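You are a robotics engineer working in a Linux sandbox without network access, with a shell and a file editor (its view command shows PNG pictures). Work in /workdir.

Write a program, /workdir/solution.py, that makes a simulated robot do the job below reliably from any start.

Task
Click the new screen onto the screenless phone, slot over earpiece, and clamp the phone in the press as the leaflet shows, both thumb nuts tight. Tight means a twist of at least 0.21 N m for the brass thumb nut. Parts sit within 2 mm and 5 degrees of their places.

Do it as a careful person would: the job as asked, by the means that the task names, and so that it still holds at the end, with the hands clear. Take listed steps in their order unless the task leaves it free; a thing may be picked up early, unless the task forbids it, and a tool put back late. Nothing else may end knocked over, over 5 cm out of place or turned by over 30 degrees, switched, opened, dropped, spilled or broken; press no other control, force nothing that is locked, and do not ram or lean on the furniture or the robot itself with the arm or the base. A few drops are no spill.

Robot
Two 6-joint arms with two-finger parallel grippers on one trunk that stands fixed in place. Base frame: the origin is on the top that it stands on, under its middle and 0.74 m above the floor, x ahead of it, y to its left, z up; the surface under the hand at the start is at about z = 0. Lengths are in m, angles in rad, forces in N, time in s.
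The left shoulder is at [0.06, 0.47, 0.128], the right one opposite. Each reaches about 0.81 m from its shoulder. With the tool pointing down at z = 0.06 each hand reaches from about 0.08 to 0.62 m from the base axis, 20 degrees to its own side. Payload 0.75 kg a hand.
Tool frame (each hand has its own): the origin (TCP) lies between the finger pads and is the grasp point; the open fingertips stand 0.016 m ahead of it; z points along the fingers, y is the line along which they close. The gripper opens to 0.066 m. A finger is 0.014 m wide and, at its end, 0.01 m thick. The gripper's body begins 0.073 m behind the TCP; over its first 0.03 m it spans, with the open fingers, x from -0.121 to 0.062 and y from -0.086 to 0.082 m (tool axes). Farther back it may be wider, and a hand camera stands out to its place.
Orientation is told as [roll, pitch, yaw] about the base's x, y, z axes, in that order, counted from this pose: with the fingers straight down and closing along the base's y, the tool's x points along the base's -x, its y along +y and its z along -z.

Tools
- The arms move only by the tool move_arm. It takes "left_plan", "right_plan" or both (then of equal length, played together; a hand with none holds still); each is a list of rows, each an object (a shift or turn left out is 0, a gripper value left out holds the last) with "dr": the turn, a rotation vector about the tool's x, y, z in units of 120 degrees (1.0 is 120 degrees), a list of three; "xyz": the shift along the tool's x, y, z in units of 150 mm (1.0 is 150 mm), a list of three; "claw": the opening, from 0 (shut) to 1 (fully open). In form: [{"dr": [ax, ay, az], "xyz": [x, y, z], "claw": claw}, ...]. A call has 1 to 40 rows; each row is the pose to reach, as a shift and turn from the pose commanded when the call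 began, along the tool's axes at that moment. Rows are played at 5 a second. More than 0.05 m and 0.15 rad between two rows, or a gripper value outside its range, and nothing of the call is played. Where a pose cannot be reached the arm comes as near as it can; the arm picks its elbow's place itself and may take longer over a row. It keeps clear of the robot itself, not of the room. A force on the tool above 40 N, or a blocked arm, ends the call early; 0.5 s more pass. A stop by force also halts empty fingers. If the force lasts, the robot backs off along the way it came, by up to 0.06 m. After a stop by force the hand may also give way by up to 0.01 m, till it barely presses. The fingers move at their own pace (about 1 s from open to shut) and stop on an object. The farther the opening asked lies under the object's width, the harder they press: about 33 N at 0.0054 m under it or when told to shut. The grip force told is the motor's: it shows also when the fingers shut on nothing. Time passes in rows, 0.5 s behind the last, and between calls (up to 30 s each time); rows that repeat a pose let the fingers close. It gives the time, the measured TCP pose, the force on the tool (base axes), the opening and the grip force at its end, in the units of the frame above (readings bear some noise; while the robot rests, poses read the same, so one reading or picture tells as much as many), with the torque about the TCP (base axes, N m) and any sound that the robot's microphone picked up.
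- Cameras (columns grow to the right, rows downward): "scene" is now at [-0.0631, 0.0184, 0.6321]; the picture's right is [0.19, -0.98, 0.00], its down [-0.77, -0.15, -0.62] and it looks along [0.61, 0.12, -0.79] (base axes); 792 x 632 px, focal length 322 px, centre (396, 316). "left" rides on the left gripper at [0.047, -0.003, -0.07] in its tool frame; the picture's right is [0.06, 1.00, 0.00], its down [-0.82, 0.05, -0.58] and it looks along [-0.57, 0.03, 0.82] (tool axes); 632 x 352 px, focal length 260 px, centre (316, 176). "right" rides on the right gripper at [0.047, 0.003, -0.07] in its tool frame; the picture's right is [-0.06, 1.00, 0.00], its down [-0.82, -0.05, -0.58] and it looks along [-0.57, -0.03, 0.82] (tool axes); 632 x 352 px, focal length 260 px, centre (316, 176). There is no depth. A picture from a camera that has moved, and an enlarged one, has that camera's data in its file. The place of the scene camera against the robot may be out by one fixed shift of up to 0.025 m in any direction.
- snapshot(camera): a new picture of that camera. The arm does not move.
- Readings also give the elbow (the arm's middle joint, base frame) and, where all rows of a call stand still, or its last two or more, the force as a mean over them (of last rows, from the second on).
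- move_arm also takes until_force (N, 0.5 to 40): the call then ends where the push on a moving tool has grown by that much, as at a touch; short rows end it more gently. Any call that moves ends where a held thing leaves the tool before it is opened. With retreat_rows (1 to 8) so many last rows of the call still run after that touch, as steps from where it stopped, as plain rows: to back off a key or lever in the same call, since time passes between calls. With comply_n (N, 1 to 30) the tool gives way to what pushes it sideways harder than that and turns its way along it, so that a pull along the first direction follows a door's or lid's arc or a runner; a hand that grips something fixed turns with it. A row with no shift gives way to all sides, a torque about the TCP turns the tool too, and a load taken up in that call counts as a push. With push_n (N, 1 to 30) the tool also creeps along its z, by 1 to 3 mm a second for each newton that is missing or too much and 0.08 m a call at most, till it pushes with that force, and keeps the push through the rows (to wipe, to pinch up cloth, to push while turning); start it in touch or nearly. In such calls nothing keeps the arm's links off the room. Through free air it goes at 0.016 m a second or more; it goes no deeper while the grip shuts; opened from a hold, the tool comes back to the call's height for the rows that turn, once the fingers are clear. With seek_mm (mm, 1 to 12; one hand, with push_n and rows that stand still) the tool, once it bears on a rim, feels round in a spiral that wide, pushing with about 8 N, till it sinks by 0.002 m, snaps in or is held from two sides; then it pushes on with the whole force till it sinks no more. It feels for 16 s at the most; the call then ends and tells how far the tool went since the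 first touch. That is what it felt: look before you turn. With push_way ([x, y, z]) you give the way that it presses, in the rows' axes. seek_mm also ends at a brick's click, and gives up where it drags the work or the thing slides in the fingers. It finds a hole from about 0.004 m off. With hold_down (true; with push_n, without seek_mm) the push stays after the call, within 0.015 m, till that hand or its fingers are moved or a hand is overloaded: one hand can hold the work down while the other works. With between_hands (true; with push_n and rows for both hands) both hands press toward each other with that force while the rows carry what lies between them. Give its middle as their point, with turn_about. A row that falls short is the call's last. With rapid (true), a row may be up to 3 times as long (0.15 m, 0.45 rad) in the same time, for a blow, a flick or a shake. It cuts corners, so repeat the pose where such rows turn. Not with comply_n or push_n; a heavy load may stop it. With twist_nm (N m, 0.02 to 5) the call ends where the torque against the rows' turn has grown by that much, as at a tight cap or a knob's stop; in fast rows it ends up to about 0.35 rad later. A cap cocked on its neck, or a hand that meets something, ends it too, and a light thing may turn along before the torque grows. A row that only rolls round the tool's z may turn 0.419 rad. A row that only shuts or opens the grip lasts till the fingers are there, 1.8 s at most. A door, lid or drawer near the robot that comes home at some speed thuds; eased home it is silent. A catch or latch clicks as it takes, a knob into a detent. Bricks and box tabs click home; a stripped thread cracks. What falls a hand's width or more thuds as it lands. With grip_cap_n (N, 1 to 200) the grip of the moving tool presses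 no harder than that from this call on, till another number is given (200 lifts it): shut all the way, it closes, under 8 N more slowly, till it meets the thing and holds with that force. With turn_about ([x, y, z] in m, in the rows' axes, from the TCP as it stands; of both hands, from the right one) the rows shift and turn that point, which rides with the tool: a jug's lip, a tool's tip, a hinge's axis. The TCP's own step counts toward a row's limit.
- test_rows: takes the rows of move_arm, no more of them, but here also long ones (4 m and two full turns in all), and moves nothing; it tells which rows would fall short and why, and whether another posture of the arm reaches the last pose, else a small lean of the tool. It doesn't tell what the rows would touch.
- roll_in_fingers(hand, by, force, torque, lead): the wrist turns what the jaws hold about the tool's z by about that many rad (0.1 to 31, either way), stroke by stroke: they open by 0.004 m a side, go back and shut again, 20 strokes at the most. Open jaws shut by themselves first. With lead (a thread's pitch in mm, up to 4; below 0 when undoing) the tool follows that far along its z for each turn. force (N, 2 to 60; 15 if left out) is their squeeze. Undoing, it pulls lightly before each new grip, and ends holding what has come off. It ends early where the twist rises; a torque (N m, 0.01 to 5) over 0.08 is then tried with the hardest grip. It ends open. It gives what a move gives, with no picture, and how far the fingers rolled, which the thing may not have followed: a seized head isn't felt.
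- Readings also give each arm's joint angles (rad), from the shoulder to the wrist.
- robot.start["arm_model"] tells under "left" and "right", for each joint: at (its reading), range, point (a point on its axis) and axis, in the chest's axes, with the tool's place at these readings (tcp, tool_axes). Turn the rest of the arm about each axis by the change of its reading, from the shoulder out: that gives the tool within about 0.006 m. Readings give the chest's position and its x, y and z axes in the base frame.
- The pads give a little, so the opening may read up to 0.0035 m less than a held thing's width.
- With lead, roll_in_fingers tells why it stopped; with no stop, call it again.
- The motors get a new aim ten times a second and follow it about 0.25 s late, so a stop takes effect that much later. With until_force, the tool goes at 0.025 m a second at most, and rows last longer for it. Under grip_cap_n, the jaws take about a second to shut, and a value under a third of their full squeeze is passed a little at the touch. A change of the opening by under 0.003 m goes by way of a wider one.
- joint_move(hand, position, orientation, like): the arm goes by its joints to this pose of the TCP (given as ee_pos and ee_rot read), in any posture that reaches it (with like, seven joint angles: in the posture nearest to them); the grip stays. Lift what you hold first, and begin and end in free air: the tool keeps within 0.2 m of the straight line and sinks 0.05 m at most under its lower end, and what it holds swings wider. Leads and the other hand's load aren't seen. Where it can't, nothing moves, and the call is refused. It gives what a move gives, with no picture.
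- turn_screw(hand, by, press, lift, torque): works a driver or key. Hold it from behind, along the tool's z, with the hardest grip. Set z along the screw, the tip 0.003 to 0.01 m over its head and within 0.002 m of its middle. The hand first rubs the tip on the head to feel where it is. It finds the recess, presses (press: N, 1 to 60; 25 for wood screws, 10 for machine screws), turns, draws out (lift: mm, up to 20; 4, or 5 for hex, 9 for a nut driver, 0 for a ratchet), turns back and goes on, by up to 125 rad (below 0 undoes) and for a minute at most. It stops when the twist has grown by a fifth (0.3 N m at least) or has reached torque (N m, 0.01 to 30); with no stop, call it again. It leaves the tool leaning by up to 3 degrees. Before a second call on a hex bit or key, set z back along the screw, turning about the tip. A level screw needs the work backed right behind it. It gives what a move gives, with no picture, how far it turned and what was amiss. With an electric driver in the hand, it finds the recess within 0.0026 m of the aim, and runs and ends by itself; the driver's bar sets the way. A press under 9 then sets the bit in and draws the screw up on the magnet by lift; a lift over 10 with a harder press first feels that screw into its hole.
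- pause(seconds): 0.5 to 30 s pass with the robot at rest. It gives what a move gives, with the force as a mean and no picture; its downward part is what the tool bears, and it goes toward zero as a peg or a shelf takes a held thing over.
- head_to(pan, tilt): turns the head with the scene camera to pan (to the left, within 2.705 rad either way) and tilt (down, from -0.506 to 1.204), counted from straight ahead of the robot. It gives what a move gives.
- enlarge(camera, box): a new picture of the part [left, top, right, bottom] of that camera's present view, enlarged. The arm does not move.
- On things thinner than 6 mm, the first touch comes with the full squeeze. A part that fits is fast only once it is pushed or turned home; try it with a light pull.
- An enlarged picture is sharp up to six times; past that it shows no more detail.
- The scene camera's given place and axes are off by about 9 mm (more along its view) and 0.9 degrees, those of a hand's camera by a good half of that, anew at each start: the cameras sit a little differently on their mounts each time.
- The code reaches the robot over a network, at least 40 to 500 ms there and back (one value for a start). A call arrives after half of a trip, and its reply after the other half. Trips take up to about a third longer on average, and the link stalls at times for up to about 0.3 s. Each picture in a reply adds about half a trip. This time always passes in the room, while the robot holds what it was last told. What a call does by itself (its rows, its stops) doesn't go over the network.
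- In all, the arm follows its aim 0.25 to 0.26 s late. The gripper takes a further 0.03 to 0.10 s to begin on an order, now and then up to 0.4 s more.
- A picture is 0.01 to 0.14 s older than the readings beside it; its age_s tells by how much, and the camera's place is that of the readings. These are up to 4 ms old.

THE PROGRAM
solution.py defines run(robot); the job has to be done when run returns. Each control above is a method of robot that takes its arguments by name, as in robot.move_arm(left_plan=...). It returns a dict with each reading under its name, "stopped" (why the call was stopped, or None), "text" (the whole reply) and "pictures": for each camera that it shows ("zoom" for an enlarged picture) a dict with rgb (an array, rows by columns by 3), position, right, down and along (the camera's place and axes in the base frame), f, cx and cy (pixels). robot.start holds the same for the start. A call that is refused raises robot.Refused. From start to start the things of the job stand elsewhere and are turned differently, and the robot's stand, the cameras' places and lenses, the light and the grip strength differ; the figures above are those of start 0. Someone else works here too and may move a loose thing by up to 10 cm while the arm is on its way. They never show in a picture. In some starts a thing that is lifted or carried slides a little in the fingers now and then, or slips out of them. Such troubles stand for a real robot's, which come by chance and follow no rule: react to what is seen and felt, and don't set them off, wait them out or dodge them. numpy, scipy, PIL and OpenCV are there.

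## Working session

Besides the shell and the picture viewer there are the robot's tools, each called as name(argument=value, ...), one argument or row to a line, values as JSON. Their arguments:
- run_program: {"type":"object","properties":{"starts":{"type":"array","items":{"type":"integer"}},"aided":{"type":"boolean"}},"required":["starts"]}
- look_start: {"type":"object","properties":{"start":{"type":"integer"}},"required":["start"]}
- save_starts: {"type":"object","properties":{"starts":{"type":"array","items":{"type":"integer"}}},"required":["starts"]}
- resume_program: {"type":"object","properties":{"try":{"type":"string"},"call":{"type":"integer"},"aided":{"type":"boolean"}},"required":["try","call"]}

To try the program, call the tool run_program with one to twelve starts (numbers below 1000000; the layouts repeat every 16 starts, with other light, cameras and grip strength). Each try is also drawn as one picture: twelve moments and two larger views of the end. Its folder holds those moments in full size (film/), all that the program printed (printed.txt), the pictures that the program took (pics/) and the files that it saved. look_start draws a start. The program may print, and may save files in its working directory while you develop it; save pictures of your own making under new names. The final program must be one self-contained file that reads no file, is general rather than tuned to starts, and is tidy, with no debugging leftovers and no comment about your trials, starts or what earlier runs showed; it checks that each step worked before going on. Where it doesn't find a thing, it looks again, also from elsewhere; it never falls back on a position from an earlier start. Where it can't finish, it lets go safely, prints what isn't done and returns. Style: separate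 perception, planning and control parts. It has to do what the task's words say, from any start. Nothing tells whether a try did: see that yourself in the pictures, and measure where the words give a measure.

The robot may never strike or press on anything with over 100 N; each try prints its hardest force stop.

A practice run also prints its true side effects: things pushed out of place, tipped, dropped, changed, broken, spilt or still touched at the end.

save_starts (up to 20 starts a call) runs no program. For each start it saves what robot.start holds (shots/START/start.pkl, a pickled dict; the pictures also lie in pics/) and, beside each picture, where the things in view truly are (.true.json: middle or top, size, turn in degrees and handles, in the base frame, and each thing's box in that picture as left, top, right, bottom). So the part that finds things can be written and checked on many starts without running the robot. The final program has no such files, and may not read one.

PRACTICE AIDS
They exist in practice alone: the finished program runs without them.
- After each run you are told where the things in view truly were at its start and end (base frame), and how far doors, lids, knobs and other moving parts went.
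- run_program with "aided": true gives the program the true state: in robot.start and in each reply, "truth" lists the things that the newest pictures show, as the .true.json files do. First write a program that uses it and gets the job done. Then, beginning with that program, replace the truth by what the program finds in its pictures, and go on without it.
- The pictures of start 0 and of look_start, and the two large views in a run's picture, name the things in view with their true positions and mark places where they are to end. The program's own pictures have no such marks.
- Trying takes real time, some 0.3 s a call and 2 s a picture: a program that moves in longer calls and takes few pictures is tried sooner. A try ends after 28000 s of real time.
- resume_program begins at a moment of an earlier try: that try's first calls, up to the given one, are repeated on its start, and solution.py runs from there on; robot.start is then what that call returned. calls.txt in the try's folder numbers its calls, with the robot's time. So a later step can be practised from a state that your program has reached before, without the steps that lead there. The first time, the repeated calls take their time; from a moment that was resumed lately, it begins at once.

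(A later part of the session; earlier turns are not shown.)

```bash
cd /workdir; ls; wc -l src/*.py; cat build.sh; cat src/a_head.py src/b_shapes.py
```

```text
build.sh
dev
pics
runs
shots
solution.py
src
src_029
src_031
src_035
src_036
src_038
start0
   224 src/a_head.py
   168 src/b_shapes.py
   374 src/c_vision.py
   319 src/d_bench.py
   347 src/e_control.py
   255 src/f_plan.py
   580 src/g_job.py
  2267 total
#!/bin/bash
# build.sh final | build.sh dev [RESUME tuple] [LAST] [experiment file]
cd /workdir
cat src/*.py > solution.py
if [ "$1" != final ]; then
  cat dev/debug.py >> solution.py
  echo "RESUME = ${2:-None}" >> solution.py; echo "LAST = ${3:-99}" >> solution.py
  [ -n "$4" ] && cat "$4" >> solution.py
fi
python3 -c "compile(open('/workdir/solution.py').read(),'s','exec')" && wc -l solution.py
"""Fit a new screen to a phone and clamp it in the screen press.

The program has four parts: geometry (poses and the shapes of the things),
perception (finding those shapes in pictures), control (moving the soft arms
precisely) and planning (grasps and the steps of the leaflet).
"""
import re
from collections import namedtuple
from functools import partial
from itertools import product

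import cv2
import numpy as np
from scipy.spatial import ConvexHull
from scipy.spatial.transform import Rotation

MM = 1e-3
DEG = np.pi / 180


# =============================================================================
# Geometry
# =============================================================================

def pose(position=(0, 0, 0), turn=(0, 0, 0)):
    """A 4 x 4 pose from a position and a rotation vector."""
    T = np.eye(4)
    T[:3, :3] = cv2.Rodrigues(np.array(turn, float))[0]
    T[:3, 3] = position
    return T


def inv(T):
    out = np.eye(4)
    out[:3, :3] = T[:3, :3].T
    out[:3, 3] = -T[:3, :3].T @ T[:3, 3]
    return out


def between(A, B):
    """Shift and turn (six numbers) from pose A to pose B, in A's axes."""
    D = inv(A) @ B
    return np.r_[D[:3, 3], Rotation.from_matrix(D[:3, :3]).as_rotvec()]


def moved(T, step):
    """The pose T after a shift and turn in its own axes."""
    return T @ pose(step[:3], step[3:])


def shifted(T, shift):
    """The pose T after a shift in the base's axes."""
    return pose(shift) @ T


def raised(T, height):
    return shifted(T, (0, 0, height))


def apply(T, points):
    return np.asarray(points, float) @ T[:3, :3].T + T[:3, 3]


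def flat(x, y, z, yaw):
    return pose((x, y, z), (0, 0, yaw))


def yaw_of(T):
    return np.arctan2(T[1, 0], T[0, 0])


def tilt_of(T):
    return np.arccos(np.clip(T[2, 2], -1, 1))


def wrap(angle):
    return (angle + np.pi) % (2 * np.pi) - np.pi


def norm(v):
    return float(np.linalg.norm(v))


def spread(xy, z, tilt, yaw):
    """Standard deviations of a pose, given in mm and degrees."""
    return np.array([xy * MM, xy * MM, z * MM, tilt * DEG, tilt * DEG, yaw * DEG])


ANY = (0, 0, 0)
LIGHTER = (0.58, 0.58, 0.58)
DARKER = (-0.58, -0.58, -0.58)
BLUER = (-0.7, 0, 0.7)
LESS_RED = (-0.8, 0.6, 0)
REDDER = (1, 0, 0)


class Shape:
    """What a camera can see of a thing. Sizes are given in mm and kept in m.

    Edges are points with a tangent. Their contrast is the change of colour
    from the left of the tangent to its right, or ANY. Rods are upright
    cylinders, whose outline depends on the view. Solids hide what is behind
    them. Patches (class, weight, x0, x1, y0, y1) tell the colours from above.
    """

    def __init__(self, length=0.0, width=0.0, top=0.0, symmetry=np.pi):
        self.length, self.width, self.top = length * MM, width * MM, top * MM
        self.symmetry = symmetry
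        self.edges = np.zeros((0, 10))
        self.rods = []
        self.solids = []
        self.corners = []
        self.patches = []

    def _add(self, points, tangents, contrast, weight):
        rest = np.tile(np.r_[contrast, weight], (len(points), 1))
        self.edges = np.vstack([self.edges, np.c_[points * MM, tangents, rest]])

    def line(self, a, b, count, contrast=ANY, weight=1.0):
        a, b = np.array(a, float), np.array(b, float)
        t = (np.arange(count) + 0.8) / (count + 0.6)
        self._add(a + t[:, None] * (b - a), np.tile((b - a) / norm(b - a), (count, 1)), contrast, weight)

    def ring(self, x, y, z, radius, count, contrast=ANY, weight=1.0, start=0.0, sweep=2 * np.pi):
        a = start + sweep * (np.arange(count) + 0.5) / count
        points = np.c_[x + radius * np.cos(a), y + radius * np.sin(a), np.full(count, z)]
        self._add(points, np.c_[-np.sin(a), np.cos(a), np.zeros(count)], contrast, weight)

    def frame(self, x0, x1, y0, y1, z, counts, contrast=ANY, weight=1.0, corner=0.0):
        """A level rectangle, with round corners if their radius is given."""
        c = corner
        self.line((x0 + c, y0, z), (x1 - c, y0, z), counts[0], contrast, weight)
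        self.line((x1, y0 + c, z), (x1, y1 - c, z), counts[1], contrast, weight)
        self.line((x1 - c, y1, z), (x0 + c, y1, z), counts[0], contrast, weight)
        self.line((x0, y1 - c, z), (x0, y0 + c, z), counts[1], contrast, weight)
        if c:
            for k, (x, y) in enumerate([(x1 - c, y1 - c), (x0 + c, y1 - c), (x0 + c, y0 + c), (x1 - c, y0 + c)]):
                self.ring(x, y, z, c, 3, contrast, weight, k * np.pi / 2, np.pi / 2)

    def rod(self, x, y, z0, z1, radius, count, weight=1.0):
        self.rods.append((x * MM, y * MM, z0 * MM, z1 * MM, radius * MM, count, weight))

    def hull(self, points):
        self.corners.append(np.array(points, float) * MM)
        self.solids.append(np.unique(ConvexHull(self.corners[-1]).equations.round(7), axis=0))

    def block(self, x0, x1, y0, y1, z0, z1, corner=0.0):
        c = 0.6 * corner
        outline = [(x, y) for x in (x0 + c, x1 - c) for y in (y0, y1)]
        outline += [(x, y) for x in (x0, x1) for y in (y0 + c, y1 - c)]
        self.hull([(x, y, z) for x, y in outline for z in (z0, z1)])

    def drum(self, x, y, z0, z1, radius):
        angles = np.arange(16) * np.pi / 8
        self.hull([(x + radius * np.cos(a), y + radius * np.sin(a), z) for a in angles for z in (z0, z1)])

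    def sole(self, inset=0.0):
        """Points all over the underside."""
        x, y = self.length / 2 - inset, self.width / 2 - inset
        points = np.array([(a, b, 0) for a in np.linspace(-x, x, int(x / (4 * MM)) + 3) for b in np.linspace(-y, y, 7)])
        return points if self.symmetry else points[np.linalg.norm(points, axis=1) < 1.01 * x]

    def lowest(self, T):
        """The height of the lowest corner at a pose."""
        return apply(T, np.vstack(self.corners))[:, 2].min()

    def edges_from(self, eye):
        """All edges, with the rods' outlines as seen from a point."""
        parts = [self.edges]
        for x, y, z0, z1, radius, count, weight in self.rods:
            bearing = np.arctan2(eye[1] - y, eye[0] - x)
            half = np.arccos(min(1.0, radius / max(np.hypot(eye[0] - x, eye[1] - y), 1e-6)))
            for a in (bearing - half, bearing + half):
                rows = np.tile([x + radius * np.cos(a), y + radius * np.sin(a), 0, 0, 0, 1, *ANY, weight], (count, 1))
                rows[:, 2] = z0 + (z1 - z0) * (np.arange(count) + 0.5) / count
                parts.append(rows)
        return np.vstack(parts)


class Body:
    """A shape (or a camera) with its pose, which may ride on another body."""

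    def __init__(self, name, shape=None, local=None, parent=None):
        self.name, self.shape, self.parent = name, shape, parent
        self.local = np.eye(4) if local is None else local

    @property
    def world(self):
        return self.local if self.parent is None else self.parent.world @ self.local

    def attach(self, parent):
        world = self.world
        self.parent = parent
        self.put(world)

    def put(self, world):
        self.local = world if self.parent is None else inv(self.parent.world) @ world

    def rides_on(self, other):
        return self is other or (self.parent is not None and self.parent.rides_on(other))

    def distance(self, points):
        """How far the nearest of the points is from the solids (negative inside)."""
        local = apply(inv(self.world), points)
        return min((local @ planes[:, :3].T + planes[:, 3]).max(axis=1).min() for planes in self.shape.solids)

    def tops(self, points):
        """How high the solids reach above the table at the points' places."""
        T, tops = inv(self.world), np.zeros(len(points))
        feet = apply(T, points * (1, 1, 0))
        for planes in self.shape.solids:
            slope = planes[:, :3] @ T[:3, 2]
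            slope[np.abs(slope) < 1e-6] = 1e-6
            z = -(feet @ planes[:, :3].T + planes[:, 3]) / slope
            high, low = z[:, slope > 0].min(axis=1), z[:, slope < 0].max(axis=1)
            tops = np.maximum(tops, high * (high > low))
        return tops


def level_over(body, height):
    """A level pose over a body, at a height above the table."""
    return flat(*body.world[:2, 3], height, yaw_of(body.world))


STUD_X, STUD_TOP, RIB_TOP = 84 * MM, 61 * MM, 14 * MM
THREAD_LEAD = 1.25 * MM / (2 * np.pi)
FINGER_TIP = np.array([4.0, 0, 15.8]) * MM
FULL_GAP = 66 * MM


def surround(colour, half_length, half_width, weight):
    """Patches that ask for another colour all round a rectangle."""
    x, y = half_length, half_width
    boxes = [(-x, x, y + 5, y + 9), (-x, x, -y - 9, -y - 5), (x + 5, x + 9, -y, y), (-x - 9, -x - 5, -y, y)]
    return [(colour, -weight / 4, *box) for box in boxes]


def press_shape():
    x, y = 111.65, 45.25
    s = Shape(2 * x, 2 * y, 14)
    s.frame(-x, x, -y, y, 13.3, (30, 14))
    s.frame(-x, x, -y, y, 0.5, (14, 6), weight=0.3)
    s.block(-x, x, -y, y, 0, 13.3)
    for k in (-1, 1):
        s.line((k * 133.5, -11.7, 5.5), (k * 133.5, 11.7, 5.5), 5)
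        for j in (-1, 1):
            s.line((k * x, j * 11.7, 5.5), (k * 133.5, j * 11.7, 5.5), 4)
        s.ring(k * 124, 0, 8.8, 4.5, 10, weight=0.5)
        s.block(k * x, k * 133.5, -11.7, 11.7, 0, 5.4)
        s.rod(k * 84, 0, 15, 58.8, 3.9, 16)
        s.ring(k * 84, 0, 13.8, 3.9, 12)
        s.ring(k * 84, 0, 43.6, 3.9, 12, weight=0.5)
        s.ring(k * 84, 0, 60.8, 2.9, 12)
        s.drum(k * 84, 0, 13.8, 58.8, 3.9)
    s.patches = [('grey', 1, -108, 108, -42, 42)] + surround('grey', 111, 45, 0.9)
    return s


def mould_shape():
    x, y, floor, wall = 96.9, 25.9, 7.7, 11.8
    s = Shape(2 * x, 2 * y, 8)
    s.block(-x, x, -y, y, 0, floor)
    for k in (-1, 1):
        s.ring(k * 84, 0, floor, 4.87, 16)
        for z, weight in ((floor, 1), (0.2, 0.4)):
            s.line((k * x, -y, z), (k * x, y, z), 10, weight=weight)
            s.line((-48.8, k * y, z), (48.8, k * y, z), 18, weight=weight)
            for j in (-1, 1):
                s.line((k * 65.7, j * y, z), (k * x, j * y, z), 6, weight=weight)
        for end in (64, 65.7):
            s.line((k * end, -30, wall), (k * end, 30, wall), 8, weight=0.5)
        s.block(k * 48.8, k * 65.7, -32.8, 32.8, 0, floor)
        s.block(k * 64, k * 65.7, -32.8, 32.8, 0, wall)
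        for j in (-1, 1):
            s.line((k * 48.8, j * 32.8, wall), (k * 65.7, j * 32.8, wall), 4)
            s.line((k * 48.8, j * 32.8, 0.2), (k * 65.7, j * 32.8, 0.2), 4, weight=0.4)
            s.line((k * 48.8, j * 31, wall), (k * 64, j * 31, wall), 3, weight=0.4)
            s.line((k * 48.8, j * y, floor), (k * 48.8, j * 30, floor), 2)
            s.block(k * 48.8, k * 65.7, j * 31, j * 32.8, 0, wall)
    s.patches = [('green', 1, -94, 94, -22, 22)] + surround('green', 97, 29, 0.5)
    return s


def slab_shape(x, y, top, colour):
    """The pad or the plate: a slab with a hole for each stud."""
    s = Shape(2 * x, 2 * y, top)
    s.frame(-x, x, -y, y, top - 0.3, (32, 12))
    s.frame(-x, x, -y, y, 0.25, (24, 8), weight=0.4)
    s.block(-x, x, -y, y, 0, top - 0.3)
    for k in (-1, 1):
        s.ring(k * 84, 0, top - 0.3, 4.85, 16)
    s.patches = [(colour, 1, 3 - x, x - 3, 3 - y, y - 3)] + surround(colour, x, y + 3, 0.8)
    return s


def phone_shape():
    """The open phone, with its earpiece toward -x."""
    x, y, floor = 62.45, 29.42, 5.5
    s = Shape(2 * x, 2 * y, floor, symmetry=2 * np.pi)
    s.frame(-x, x, -y, y, 6.7, (18, 8), LESS_RED, 0.5, corner=7.9)
    s.frame(-58.67, 58.67, -25.58, 25.58, floor, (18, 8), DARKER, 0.7, corner=4.7)
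    s.frame(-22.05, 46.1, -20, 20, floor, (16, 10), LIGHTER)
    s.frame(-44.1, -30.1, -14, 14, floor, (4, 8), BLUER)
    s.frame(-56.1, -51.1, -8, 8, floor, (1, 4), LIGHTER)
    s.ring(-53.6, 15, floor, 2.3, 8, LIGHTER)
    s.block(-x, x, -y, y, 0, floor, corner=7.9)
    s.patches = [('brass', 0.6, -42, -32, -12, 12), ('dim', 0.4, -19, 43, -17, 17), ('brass', -0.5, -24, 50, -22, 22),
                 ('brass', -0.3, -58, -50, -20, 20), ('dark', -0.2, -28, -25, -20, 20), ('dark', -0.2, 49, 55, -20, 20)]
    return s


def screen_shape():
    """The screen, with its slot toward -x."""
    x, y, top = 61, 28.13, 2
    s = Shape(2 * x, 2 * y, top, symmetry=2 * np.pi)
    s.frame(-x, x, -y, y, top, (18, 10), DARKER, 0.7, corner=7)
    s.frame(-45.76, 45.76, -25.3, 25.3, top, (20, 12), LIGHTER)
    s.frame(47.8, 57.7, -26.8, -15, top, (3, 3), REDDER)
    s.frame(-54.75, -51.9, -5.5, 5.5, top, (0, 3), LIGHTER)
    s.ring(-53.3, 14.9, top, 1.57, 6, LIGHTER)
    s.block(-x, x, -y, y, 0, top, corner=7)
    s.patches = [('dim', 0.35, -42, 42, -22, 22), ('white', 0.2, -58, -49, -24, -10), ('white', 0.2, 49, 58, -8, 24),
                 ('green', 0.25, 50, 56, -24, -16), ('green', -0.3, -58, 44, -24, 24), ('white', -0.2, -42, 42, -22, 22)]
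    return s


def nut_shape():
    """A thumb nut: a wheel with a hub under it."""
    s = Shape(30, 30, 16, symmetry=0)
    s.ring(0, 0, 15.55, 15, 40)
    s.ring(0, 0, 15.55, 4.35, 16)
    s.ring(0, 0, 4.2, 15, 32, weight=0.6)
    s.ring(0, 0, 0.1, 8.7, 24)
    s.ring(0, 0, 0.1, 4.35, 16)
    s.rod(0, 0, 5, 14.5, 15, 4, 0.5)
    s.drum(0, 0, 4.2, 15.55, 15)
    s.drum(0, 0, 0.1, 4.2, 8.7)
    s.patches = [('brass or glare', 1, -10, 10, -10, 10)] + surround('brass or glare', 15, 15, 0.7)
    return s


def mat_shape(x, y, rows, half_length):
    """A mat with its middle at x, y, and the raised blocks on which parts are laid out."""
    s = Shape()
    s.block(x - 115, x + 115, y - 125, y + 125, 0, 4)
    for row in rows:
        s.block(-half_length, half_length, row - 21.5, row + 21.5, 0, 14)
    return s


def robot_shape(shoulders):
    """The feet of the mast and of the arms."""
    s = Shape()
    s.drum(0, 0, 0, 250, 30)
    s.drum(0, 0, 0, 25, 60)
    for x, y, _ in shoulders:
        s.drum(x / MM, y / MM, 0, 180, 92)
        s.drum(x / MM, y / MM, 0, 20, 105)
    return s


def finger_shape(k):
    """The finger on the tool's side k (1 or -1), in the tool's axes with the gripper shut."""
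    s = Shape()
    s.line((8, -k * 0.13, 15.85), (-0.84, -k * 0.2, 15.72), 10)
    s.line((-0.84, -k * 0.2, 15.72), (-18.88, k * 4.73, -35), 30)
    s.line((8.82, k * 2.0, 15.84), (16.1, k * 17.4, -20), 30)
    s.line((2.4, k * 1.9, -1.3), (7.16, k * 4.15, -25), 12)
    return s


def blade_shape(k):
    """The room that a finger takes, a little widened."""
    s = Shape()
    s.hull([(x, k * y, z) for x, y, z in [(-1.5, -0.8, 16.5), (9.6, -0.8, 16.5), (-1.5, 2.8, 16.5), (9.6, 2.8, 16.5),
                                         (-27, 6, -55), (-27, 28, -55), (24, 6, -55), (24, 30, -55),
                                         (18, 20, -22), (-15, 20, -22)]])
    s.block(10, 27, k * 3, k * 27, -55, -30)
    s.block(-30, 28, k * 3, k * 45, -75, -55)
    return s


def gripper_shape():
    """The room that the gripper's body takes: rail, housing, camera and wrist."""
    s = Shape()
    s.block(-30, 30, -86, 86, -105, -73)
    s.block(-121, -30, -30, 30, -150, -73)
    s.hull([(x, y, z) for x, z in [(30, -82), (64, -58), (77, -77), (43, -101)] for y in (-22, 22)])
    s.block(-40, 40, -45, 45, -240, -105)
    return s
```

```bash
cd /workdir; cat src/c_vision.py
```

```text
# =============================================================================
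# Perception
# =============================================================================

def ramp(x, low, high):
    return np.clip((x - low) / (high - low), 0, 1)


class View:
    """One picture and the camera body that took it."""

    def __init__(self, picture, camera):
        self.camera = camera
        self.rgb = np.ascontiguousarray(picture['rgb'][:, :, :3], np.float32)
        self.f = float(picture['f'])
        self.centre = np.array([picture['cx'], picture['cy']], float) - 0.5
        self.size = np.array(self.rgb.shape[1::-1])
        self._maps = {}

    def project(self, points):
        local = apply(inv(self.camera.world), points)
        depth = np.maximum(local[..., 2], 1e-3)
        return self.centre + self.f * local[..., :2] / depth[..., None], local

    def inside(self, pixels, margin=3):
        return np.all((pixels >= margin) & (pixels <= self.size - 1 - margin), axis=-1)

    def smooth(self, sigma):
        if sigma not in self._maps:
            self._maps[sigma] = cv2.GaussianBlur(self.rgb, (0, 0), sigma)
        return self._maps[sigma]

    def colour(self, name):
        """How much each pixel (0 to 1) belongs to a colour class."""
        if name not in self._maps:
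            r, g, b = np.moveaxis(self.smooth(0.7), 2, 0) + 6
            value = np.maximum(np.maximum(r, g), b)
            light = max(np.percentile(value, 85), 120)
            warmth = (r - b) / value
            if name == 'green':
                out = ramp((g - r) / g, 0.15, 0.3) * ramp((g - b) / g, 0.03, 0.12)
            elif name == 'red':
                out = ramp((r - g) / r, 0.47, 0.57)
            elif name == 'brass':
                out = ramp((g - b) / g, 0.32, 0.44) * ramp((r - g) / r, 0.55, 0.47) * ramp((r - g) / r, -0.15, -0.05)
            elif name == 'brass or glare':
                out = np.maximum(self.colour('brass'), ramp(g, 240, 250) * ramp(g - r, -16, -9))
            elif name == 'dark':
                out = ramp(value / light, 0.53, 0.21) * ramp(np.abs(warmth), 0.5, 0.35)
            elif name == 'dim':
                out = ramp(value / light, 0.75, 0.5) * ramp(np.abs(warmth), 0.5, 0.35)
            elif name == 'white':
                out = ramp(np.minimum(g, b) / light, 0.55, 0.8)
            else:
                usual = np.percentile(warmth[value > 0.6 * light], 75)
                out = ramp(usual - warmth, 0.06, 0.12) * ramp(value / light, 0.35, 0.45) * ramp((g - r) / g, 0.25, 0.15)
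            self._maps[name] = out.astype(np.float32)
        return self._maps[name]

    def ridges(self):
        """Edge strength (0 to 1) for eight directions of the edge's normal."""
        if 'ridges' not in self._maps:
            image = self.smooth(1.0)
            scale = 8 * (image.mean(axis=2, keepdims=True) + 40)
            gx, gy = cv2.Sobel(image, -1, 1, 0) / scale, cv2.Sobel(image, -1, 0, 1) / scale
            xx, xy, yy = (gx * gx).sum(2), (gx * gy).sum(2), (gy * gy).sum(2)
            maps = []
            for a in np.arange(8) * np.pi / 8:
                across = np.maximum(xx * np.cos(a) ** 2 + 2 * xy * np.cos(a) * np.sin(a) + yy * np.sin(a) ** 2, 0)
                strength = np.maximum(np.sqrt(across) - 1.5 * np.sqrt(np.maximum(xx + yy - across, 0)) - 0.008, 0)
                maps.append((strength / (strength + 0.03)).astype(np.float32))
            self._maps['ridges'] = maps
        return self._maps['ridges']


def hidden(points, eye, bodies):
    """Which of the points the bodies' solids hide from the eye."""
    out = np.zeros(len(points), bool)
    for body in bodies:
        T = inv(body.world)
        start, end = apply(T, points), apply(T, eye)
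        for planes in body.shape.solids:
            a = start @ planes[:, :3].T + planes[:, 3] + 0.12 * MM
            b = planes[:, :3] @ end + planes[:, 3] + 0.12 * MM
            if np.all(b < 0):
                continue
            cross = a / np.where(np.abs(a - b) < 1e-12, 1e-12, a - b)
            enter = np.where(a > 0, np.where(b > 0, 2.0, cross), 0.0).max(axis=1)
            leave = np.where((a <= 0) & (b > 0), cross, 1.0).min(axis=1)
            out |= enter < leave
    return out


def patch_points(view, body, box, blockers):
    """The visible ones of 21 points on a colour patch (x0, x1, y0, y1) of a body."""
    grid = [(x * MM, y * MM, body.shape.top) for x in np.linspace(*box[:2], 7) for y in np.linspace(*box[2:], 3)]
    points = apply(body.world, grid)
    others = [other for other in blockers if other is not body]
    return points[view.inside(view.project(points)[0]) & ~hidden(points, view.camera.world[:3, 3], others)]


def colour_share(view, body, blockers):
    """The share of a body's visible patches that have their colour."""
    shares, weights = [], []
    for name, weight, *box in body.shape.patches:
        u, v = view.project(patch_points(view, body, box, blockers))[0].round().astype(int).T
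        if weight > 0 and len(u):
            shares.append(view.colour(name)[v, u].mean())
            weights.append(weight * len(u))
    return float(np.average(shares, weights=weights)) if shares else 0.0


class Sight:
    """The edges of one body that one view should show."""

    def __init__(self, view, body, blockers):
        self.view, self.body = view, body
        eye = view.camera.world[:3, 3]
        edges = body.shape.edges_from(apply(inv(body.world), eye))
        points = apply(body.world, edges[:, :3])
        pixels, local = view.project(points)
        keep = np.flatnonzero(view.inside(pixels) & (local[:, 2] > 0.01))
        self.index = keep[~hidden(points[keep], eye, set(blockers) | {body})]
        self.edges = edges[self.index]
        self.found = np.zeros((len(self.index), 2))
        self.trust = np.zeros(len(self.index))
        self.update()

    def update(self):
        T = self.body.world
        self.points = apply(T, self.edges[:, :3])
        self.pixels, local = self.view.project(self.points)
        ahead = self.view.project(self.points + 1e-4 * self.edges[:, 3:6] @ T[:3, :3].T)[0] - self.pixels
        self.tangent = ahead / np.maximum(np.linalg.norm(ahead, axis=1, keepdims=True), 1e-9)
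        self.normal = np.c_[-self.tangent[:, 1], self.tangent[:, 0]]
        self.per_mm = self.view.f * MM / np.maximum(local[:, 2], 0.01)

    def measure(self, reach):
        """Look across each edge, up to reach (mm), for the nearest clear step in colour."""
        if not len(self.edges):
            return
        window = np.maximum(reach * self.per_mm, 1.5)
        step = max(0.5, window.max() / 24)
        offsets = step * np.arange(-int(window.max() / step) - 3, int(window.max() / step) + 4)
        image = self.view.smooth(0.6 if step < 1 else 1.2)
        across = self.pixels[:, None] + offsets[None, :, None] * self.normal[:, None]
        strips = []
        for along in (-1.5, 0.0, 1.5):
            at = (across + along * self.tangent[:, None]).astype(np.float32)
            strips.append(cv2.remap(image, at[..., 0], at[..., 1], cv2.INTER_CUBIC, borderMode=cv2.BORDER_REPLICATE))
        profile = sum(strips) / 3
        slope = np.gradient(profile, step, axis=1)
        contrast = self.edges[:, 6:9]
        strength = np.where(contrast.any(axis=1)[:, None], np.einsum('nlc,nc->nl', slope, contrast),
                            np.linalg.norm(slope, axis=2))
        askew = np.linalg.norm(strips[2] - strips[0], axis=2) / 3
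        clear = np.maximum(strength - askew - 1.5, 0) / (profile.mean(axis=2) + 40)
        clear = clear / (clear + 0.04)
        peak = np.zeros(strength.shape, bool)
        peak[:, 1:-1] = (strength[:, 1:-1] >= strength[:, :-2]) & (strength[:, 1:-1] > strength[:, 2:])
        peak &= (np.abs(offsets) <= window[:, None]) & self.view.inside(across, 1)
        worth = peak * clear * np.exp(-(offsets / window[:, None]) ** 2)
        rows, best = np.arange(len(worth)), np.clip(worth.argmax(axis=1), 1, len(offsets) - 2)
        before, middle, after = (strength[rows, best + k] for k in (-1, 0, 1))
        fine = np.clip(0.5 * (before - after) / np.minimum(before - 2 * middle + after, -1e-6), -0.5, 0.5)
        self.found = self.pixels + (offsets[best] + fine * step)[:, None] * self.normal
        self.trust = np.where(worth[rows, best] > 0.05, clear[rows, best], 0.0)

    def misses(self):
        return np.einsum('ni,ni->n', self.found - self.pixels, self.normal)

    def agreement(self):
        """The share of the expected edges that the picture shows in their place."""
        if len(self.edges) < 8:
            return 0.0
        good = (self.trust > 0) & (np.abs(self.misses()) < np.maximum(0.9, 0.35 * self.per_mm))
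        return float(np.average(good, weights=self.edges[:, 9]))


def image_motion(view, body, points, free):
    """How the points' pixels move with each free body's six pose numbers."""
    camera = view.camera.world
    local = apply(inv(camera), points)
    depth = np.maximum(local[:, 2], 0.01)
    lens = np.zeros((len(points), 2, 3))
    lens[:, 0, 0] = lens[:, 1, 1] = view.f / depth
    lens[:, :, 2] = -view.f * local[:, :2] / depth[:, None] ** 2
    lens = lens @ camera[:3, :3].T
    J = np.zeros((len(points), 2, 6 * len(free)))
    for k, mover in enumerate(free):
        sign = int(body.rides_on(mover)) - int(view.camera.rides_on(mover))
        if sign:
            T = mover.world
            J[:, :, 6 * k:6 * k + 3] = sign * lens @ T[:3, :3]
            J[:, :, 6 * k + 3:6 * k + 6] = sign * np.cross((points - T[:3, 3])[:, None], lens) @ T[:3, :3]
    return J


class Fit:
    """Moves free bodies until their shapes lie on the pictures.

    pairs lists (view, body); free maps a body to the spread of its pose about
    where it is now; blockers are the bodies that may hide edges.
    """

    def __init__(self, pairs, free, blockers):
        self.pairs, self.free, self.blockers = pairs, list(free), blockers
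        self.start = [body.local.copy() for body in self.free]
        self.sigma = np.concatenate([free[body] for body in self.free])
        self.sights = []

    def offset(self):
        return np.concatenate([between(T, body.local) for T, body in zip(self.start, self.free)])

    def step(self, change):
        for k, body in enumerate(self.free):
            body.local = moved(body.local, change[6 * k:6 * k + 6])

    def undo(self):
        for T, body in zip(self.start, self.free):
            body.local = T.copy()

    def look(self):
        self.sights = [Sight(view, body, self.blockers) for view, body in self.pairs]
        return self.sights

    def search(self, blurs=(5.0, 2.5, 1.2), trials=3000):
        """A random search over blurred edge and colour maps (blurs in mm), for poses that are far off."""
        rng = np.random.default_rng(0)
        width = None
        for blur in blurs:
            terms = [term for sight in self.look() for term in self._search_terms(sight, blur)]
            if not terms:
                break
            stiffness = sum(np.einsum('nia,nib->ab', J, J) / scale ** 2 for _, _, J, _, _, scale in terms)
            stiffness /= sum(len(term[1]) for term in terms)
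            for reach, count in ((width, 2 * trials), (blur, trials)):
                precision = np.diag(self.sigma ** -2.0) + (stiffness / reach ** 2 if reach else 0)
                root = np.linalg.cholesky(np.linalg.inv(precision))
                if reach == width:
                    best = np.zeros(len(self.sigma))
                changes = best + np.vstack([0 * best, rng.standard_normal((count, len(best))) @ root.T])
                score = -0.006 * (((changes + self.offset()) / self.sigma) ** 2).sum(axis=1)
                score += self._search_score(terms, changes.astype(np.float32))
                best = changes[score.argmax()]
            self.step(best)
            width = blur * 1.1
        return self

    def _search_terms(self, sight, blur):
        view, body = sight.view, sight.body
        if len(sight.edges) < 6:
            return
        scale = float(np.median(sight.per_mm))
        shrink = max(1, int(blur * scale / 2))
        sigma = max(0.6 * blur * scale / shrink, 0.6)

        def soften(image, grow):
            if grow:
                image = cv2.dilate(image, np.ones((2 * int(0.4 * blur * scale) + 1,) * 2, np.uint8))
            small = cv2.resize(image, None, fx=1 / shrink, fy=1 / shrink, interpolation=cv2.INTER_AREA)
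            return cv2.GaussianBlur(small, (0, 0), sigma)

        def term(maps, layer, points, weights):
            pixels = (view.project(points)[0] + 0.5) / shrink
            return maps, pixels, image_motion(view, body, points, self.free) / shrink, layer, weights, scale / shrink

        some = slice(None, None, max(1, len(sight.edges) // 120))
        layer = np.round(np.arctan2(sight.normal[some, 1], sight.normal[some, 0]) * 8 / np.pi).astype(int) % 8
        weights = sight.edges[some, 9]
        yield term(np.array([soften(m, True) for m in view.ridges()]), layer, sight.points[some], weights / weights.sum())
        for name, weight, *box in body.shape.patches:
            points = patch_points(view, body, box, self.blockers)
            if len(points):
                yield term(soften(view.colour(name), False)[None], 0, points, np.full(len(points), weight / 35))

    @staticmethod
    def _search_score(terms, changes):
        score = 0
        for maps, pixels, J, layer, weights, _ in terms:
            at = (pixels.reshape(-1) + changes @ J.reshape(-1, J.shape[2]).T.astype(np.float32)).astype(int)
            u, v = np.clip(at[:, 0::2], 0, maps.shape[2] - 1), np.clip(at[:, 1::2], 0, maps.shape[1] - 1)
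            score = score + maps[layer, v, u] @ weights
        return score

    def refine(self, reaches=(3.0, 2.0, 1.2, 0.8, 0.5, 0.5)):
        """Robust least squares on the edges, in ever narrower windows (mm)."""
        for k, reach in enumerate(reaches):
            if k in (0, len(reaches) - 2):
                self.look()
            for sight in self.sights:
                sight.measure(reach)
            for _ in range(3):
                H, g = np.diag(self.sigma ** -2.0), -self.offset() / self.sigma ** 2
                for sight in self.sights:
                    J = np.einsum('ni,nia->na', sight.normal, image_motion(sight.view, sight.body, sight.points, self.free))
                    miss, weight = sight.misses(), self.weights(sight, reach)
                    H, g = H + J.T @ (J * weight[:, None]), g + J.T @ (weight * miss)
                self.step(np.linalg.solve(H, g))
                for sight in self.sights:
                    sight.update()
        return self

    @staticmethod
    def weights(sight, reach):
        soft = np.maximum(0.35 * reach * sight.per_mm, 0.45)
        noise = 0.5 ** 2 + (0.2 * sight.per_mm) ** 2
        return sight.trust * sight.edges[:, 9] / noise / (1 + (sight.misses() / soft) ** 2)

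    def agreement(self, body=None, view=None):
        """The worst agreement among the sights of this body or view that show enough."""
        shares = [s.agreement() for s in self.sights
                  if body in (None, s.body) and view in (None, s.view) and len(s.edges) >= 8]
        return min(shares, default=0.0)

    def overall(self, view, bodies):
        """The agreement of all that a view should show of these bodies, or None if that is too little."""
        sights = [s for s in self.sights if s.view is view and s.body in bodies]
        counts = [len(s.edges) * (len(s.edges) >= 8) for s in sights]
        return float(np.average([s.agreement() for s in sights], weights=counts)) if sum(counts) >= 25 else None


def candidates(view, shape, height, area, count=3, tilt=0.0):
    """The best places (score, pose) by its colours for a shape in an area (x0, x1, y0, y1), flat or tilted sideways."""
    cell = 3 * MM if shape.length > 0.05 else 1.5 * MM
    margin = int((shape.length / 2 + 15 * MM) / cell)
    corners = np.array([(x, y) for x in area[:2] for y in area[2:]])
    lens = np.array([[view.f, 0, view.centre[0]], [0, view.f, view.centre[1]], [0, 0, 1]]) @ inv(view.camera.world)[:3]
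    ray = view.camera.world[:3, 3] - (*corners.mean(axis=0), height)
    found = []
    for yaw in np.arange(0, max(shape.symmetry, DEG), 5 * DEG):
        T = flat(0, 0, height, yaw) @ pose(turn=(tilt, 0, 0))
        plane = pose(apply(T, (0, 0, shape.top)) * (0, 0, 1))
        plane[:2, :2] = T[:2, :2] - np.outer(ray[:2] / ray[2], T[2, :2])
        if np.linalg.det(plane) < 0.25:
            continue
        extent = corners @ np.linalg.inv(plane[:2, :2]).T
        low = extent.min(axis=0)
        grid = np.array([[0, cell, low[0] - margin * cell], [cell, 0, low[1] - margin * cell], [0, 0, 0], [0, 0, 1]])
        i, j, score = patch_scores(view, shape, lens @ plane @ grid, (np.ptp(extent, axis=0) / cell).astype(int) + 1, margin, cell)
        ground = (low + cell * np.c_[i, j]) @ plane[:2, :2].T
        score[((ground < area[0::2]) | (ground > area[1::2])).any(axis=1)] = 0
        for _ in range(count if len(i) else 0):
            k = score.argmax()
            found.append((float(score[k]), shifted(T, (*(ground[k] - shape.top * T[:2, 2]), 0))))
            score[np.hypot(i - i[k], j - j[k]) < 0.7 * shape.width / cell] = 0
    best = []
    for score, T in sorted(found, key=lambda item: -item[0]):
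        if len(best) < count and score > 0.1 and all(norm(T[:3, 3] - other[:3, 3]) > 0.7 * shape.width for _, other in best):
            best.append((score, T))
    return best


def patch_scores(view, shape, warp, size, margin, cell):
    """The cells of a grid (laid on the picture by warp) that show a shape's main colour, and how well all its colours fit."""
    n, m = size
    sums = {name: cv2.integral(cv2.warpPerspective(view.colour(name), warp, (m + 2 * margin, n + 2 * margin),
                                                   flags=cv2.INTER_LINEAR | cv2.WARP_INVERSE_MAP))
            for name in {patch[0] for patch in shape.patches}}
    i, j = np.mgrid[:n, :m].reshape(2, -1)
    score = np.ones(len(i))
    for k, (name, weight, *box) in enumerate(shape.patches):
        i0, i1, j0, j1 = np.round(np.array(box) * MM / cell).astype(int) + margin + (0, 1, 0, 1)
        S = sums[name]
        if k == 0:
            total = S[i1:i1 + n, j1:j1 + m] - S[i0:i0 + n, j1:j1 + m] - S[i1:i1 + n, j0:j0 + m] + S[i0:i0 + n, j0:j0 + m]
            keep = total.ravel() > 0.3 * (i1 - i0) * (j1 - j0)
            i, j, score = i[keep], j[keep], score[keep]
        total = S[i + i1, j + j1] - S[i + i0, j + j1] - S[i + i1, j + j0] + S[i + i0, j + j0]
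        mean = np.clip(total / ((i1 - i0) * (j1 - j0)), 0, 1)
        score *= (0.04 + 0.96 * (mean if weight > 0 else 1 - mean)) ** abs(weight)
    return i, j, score
```

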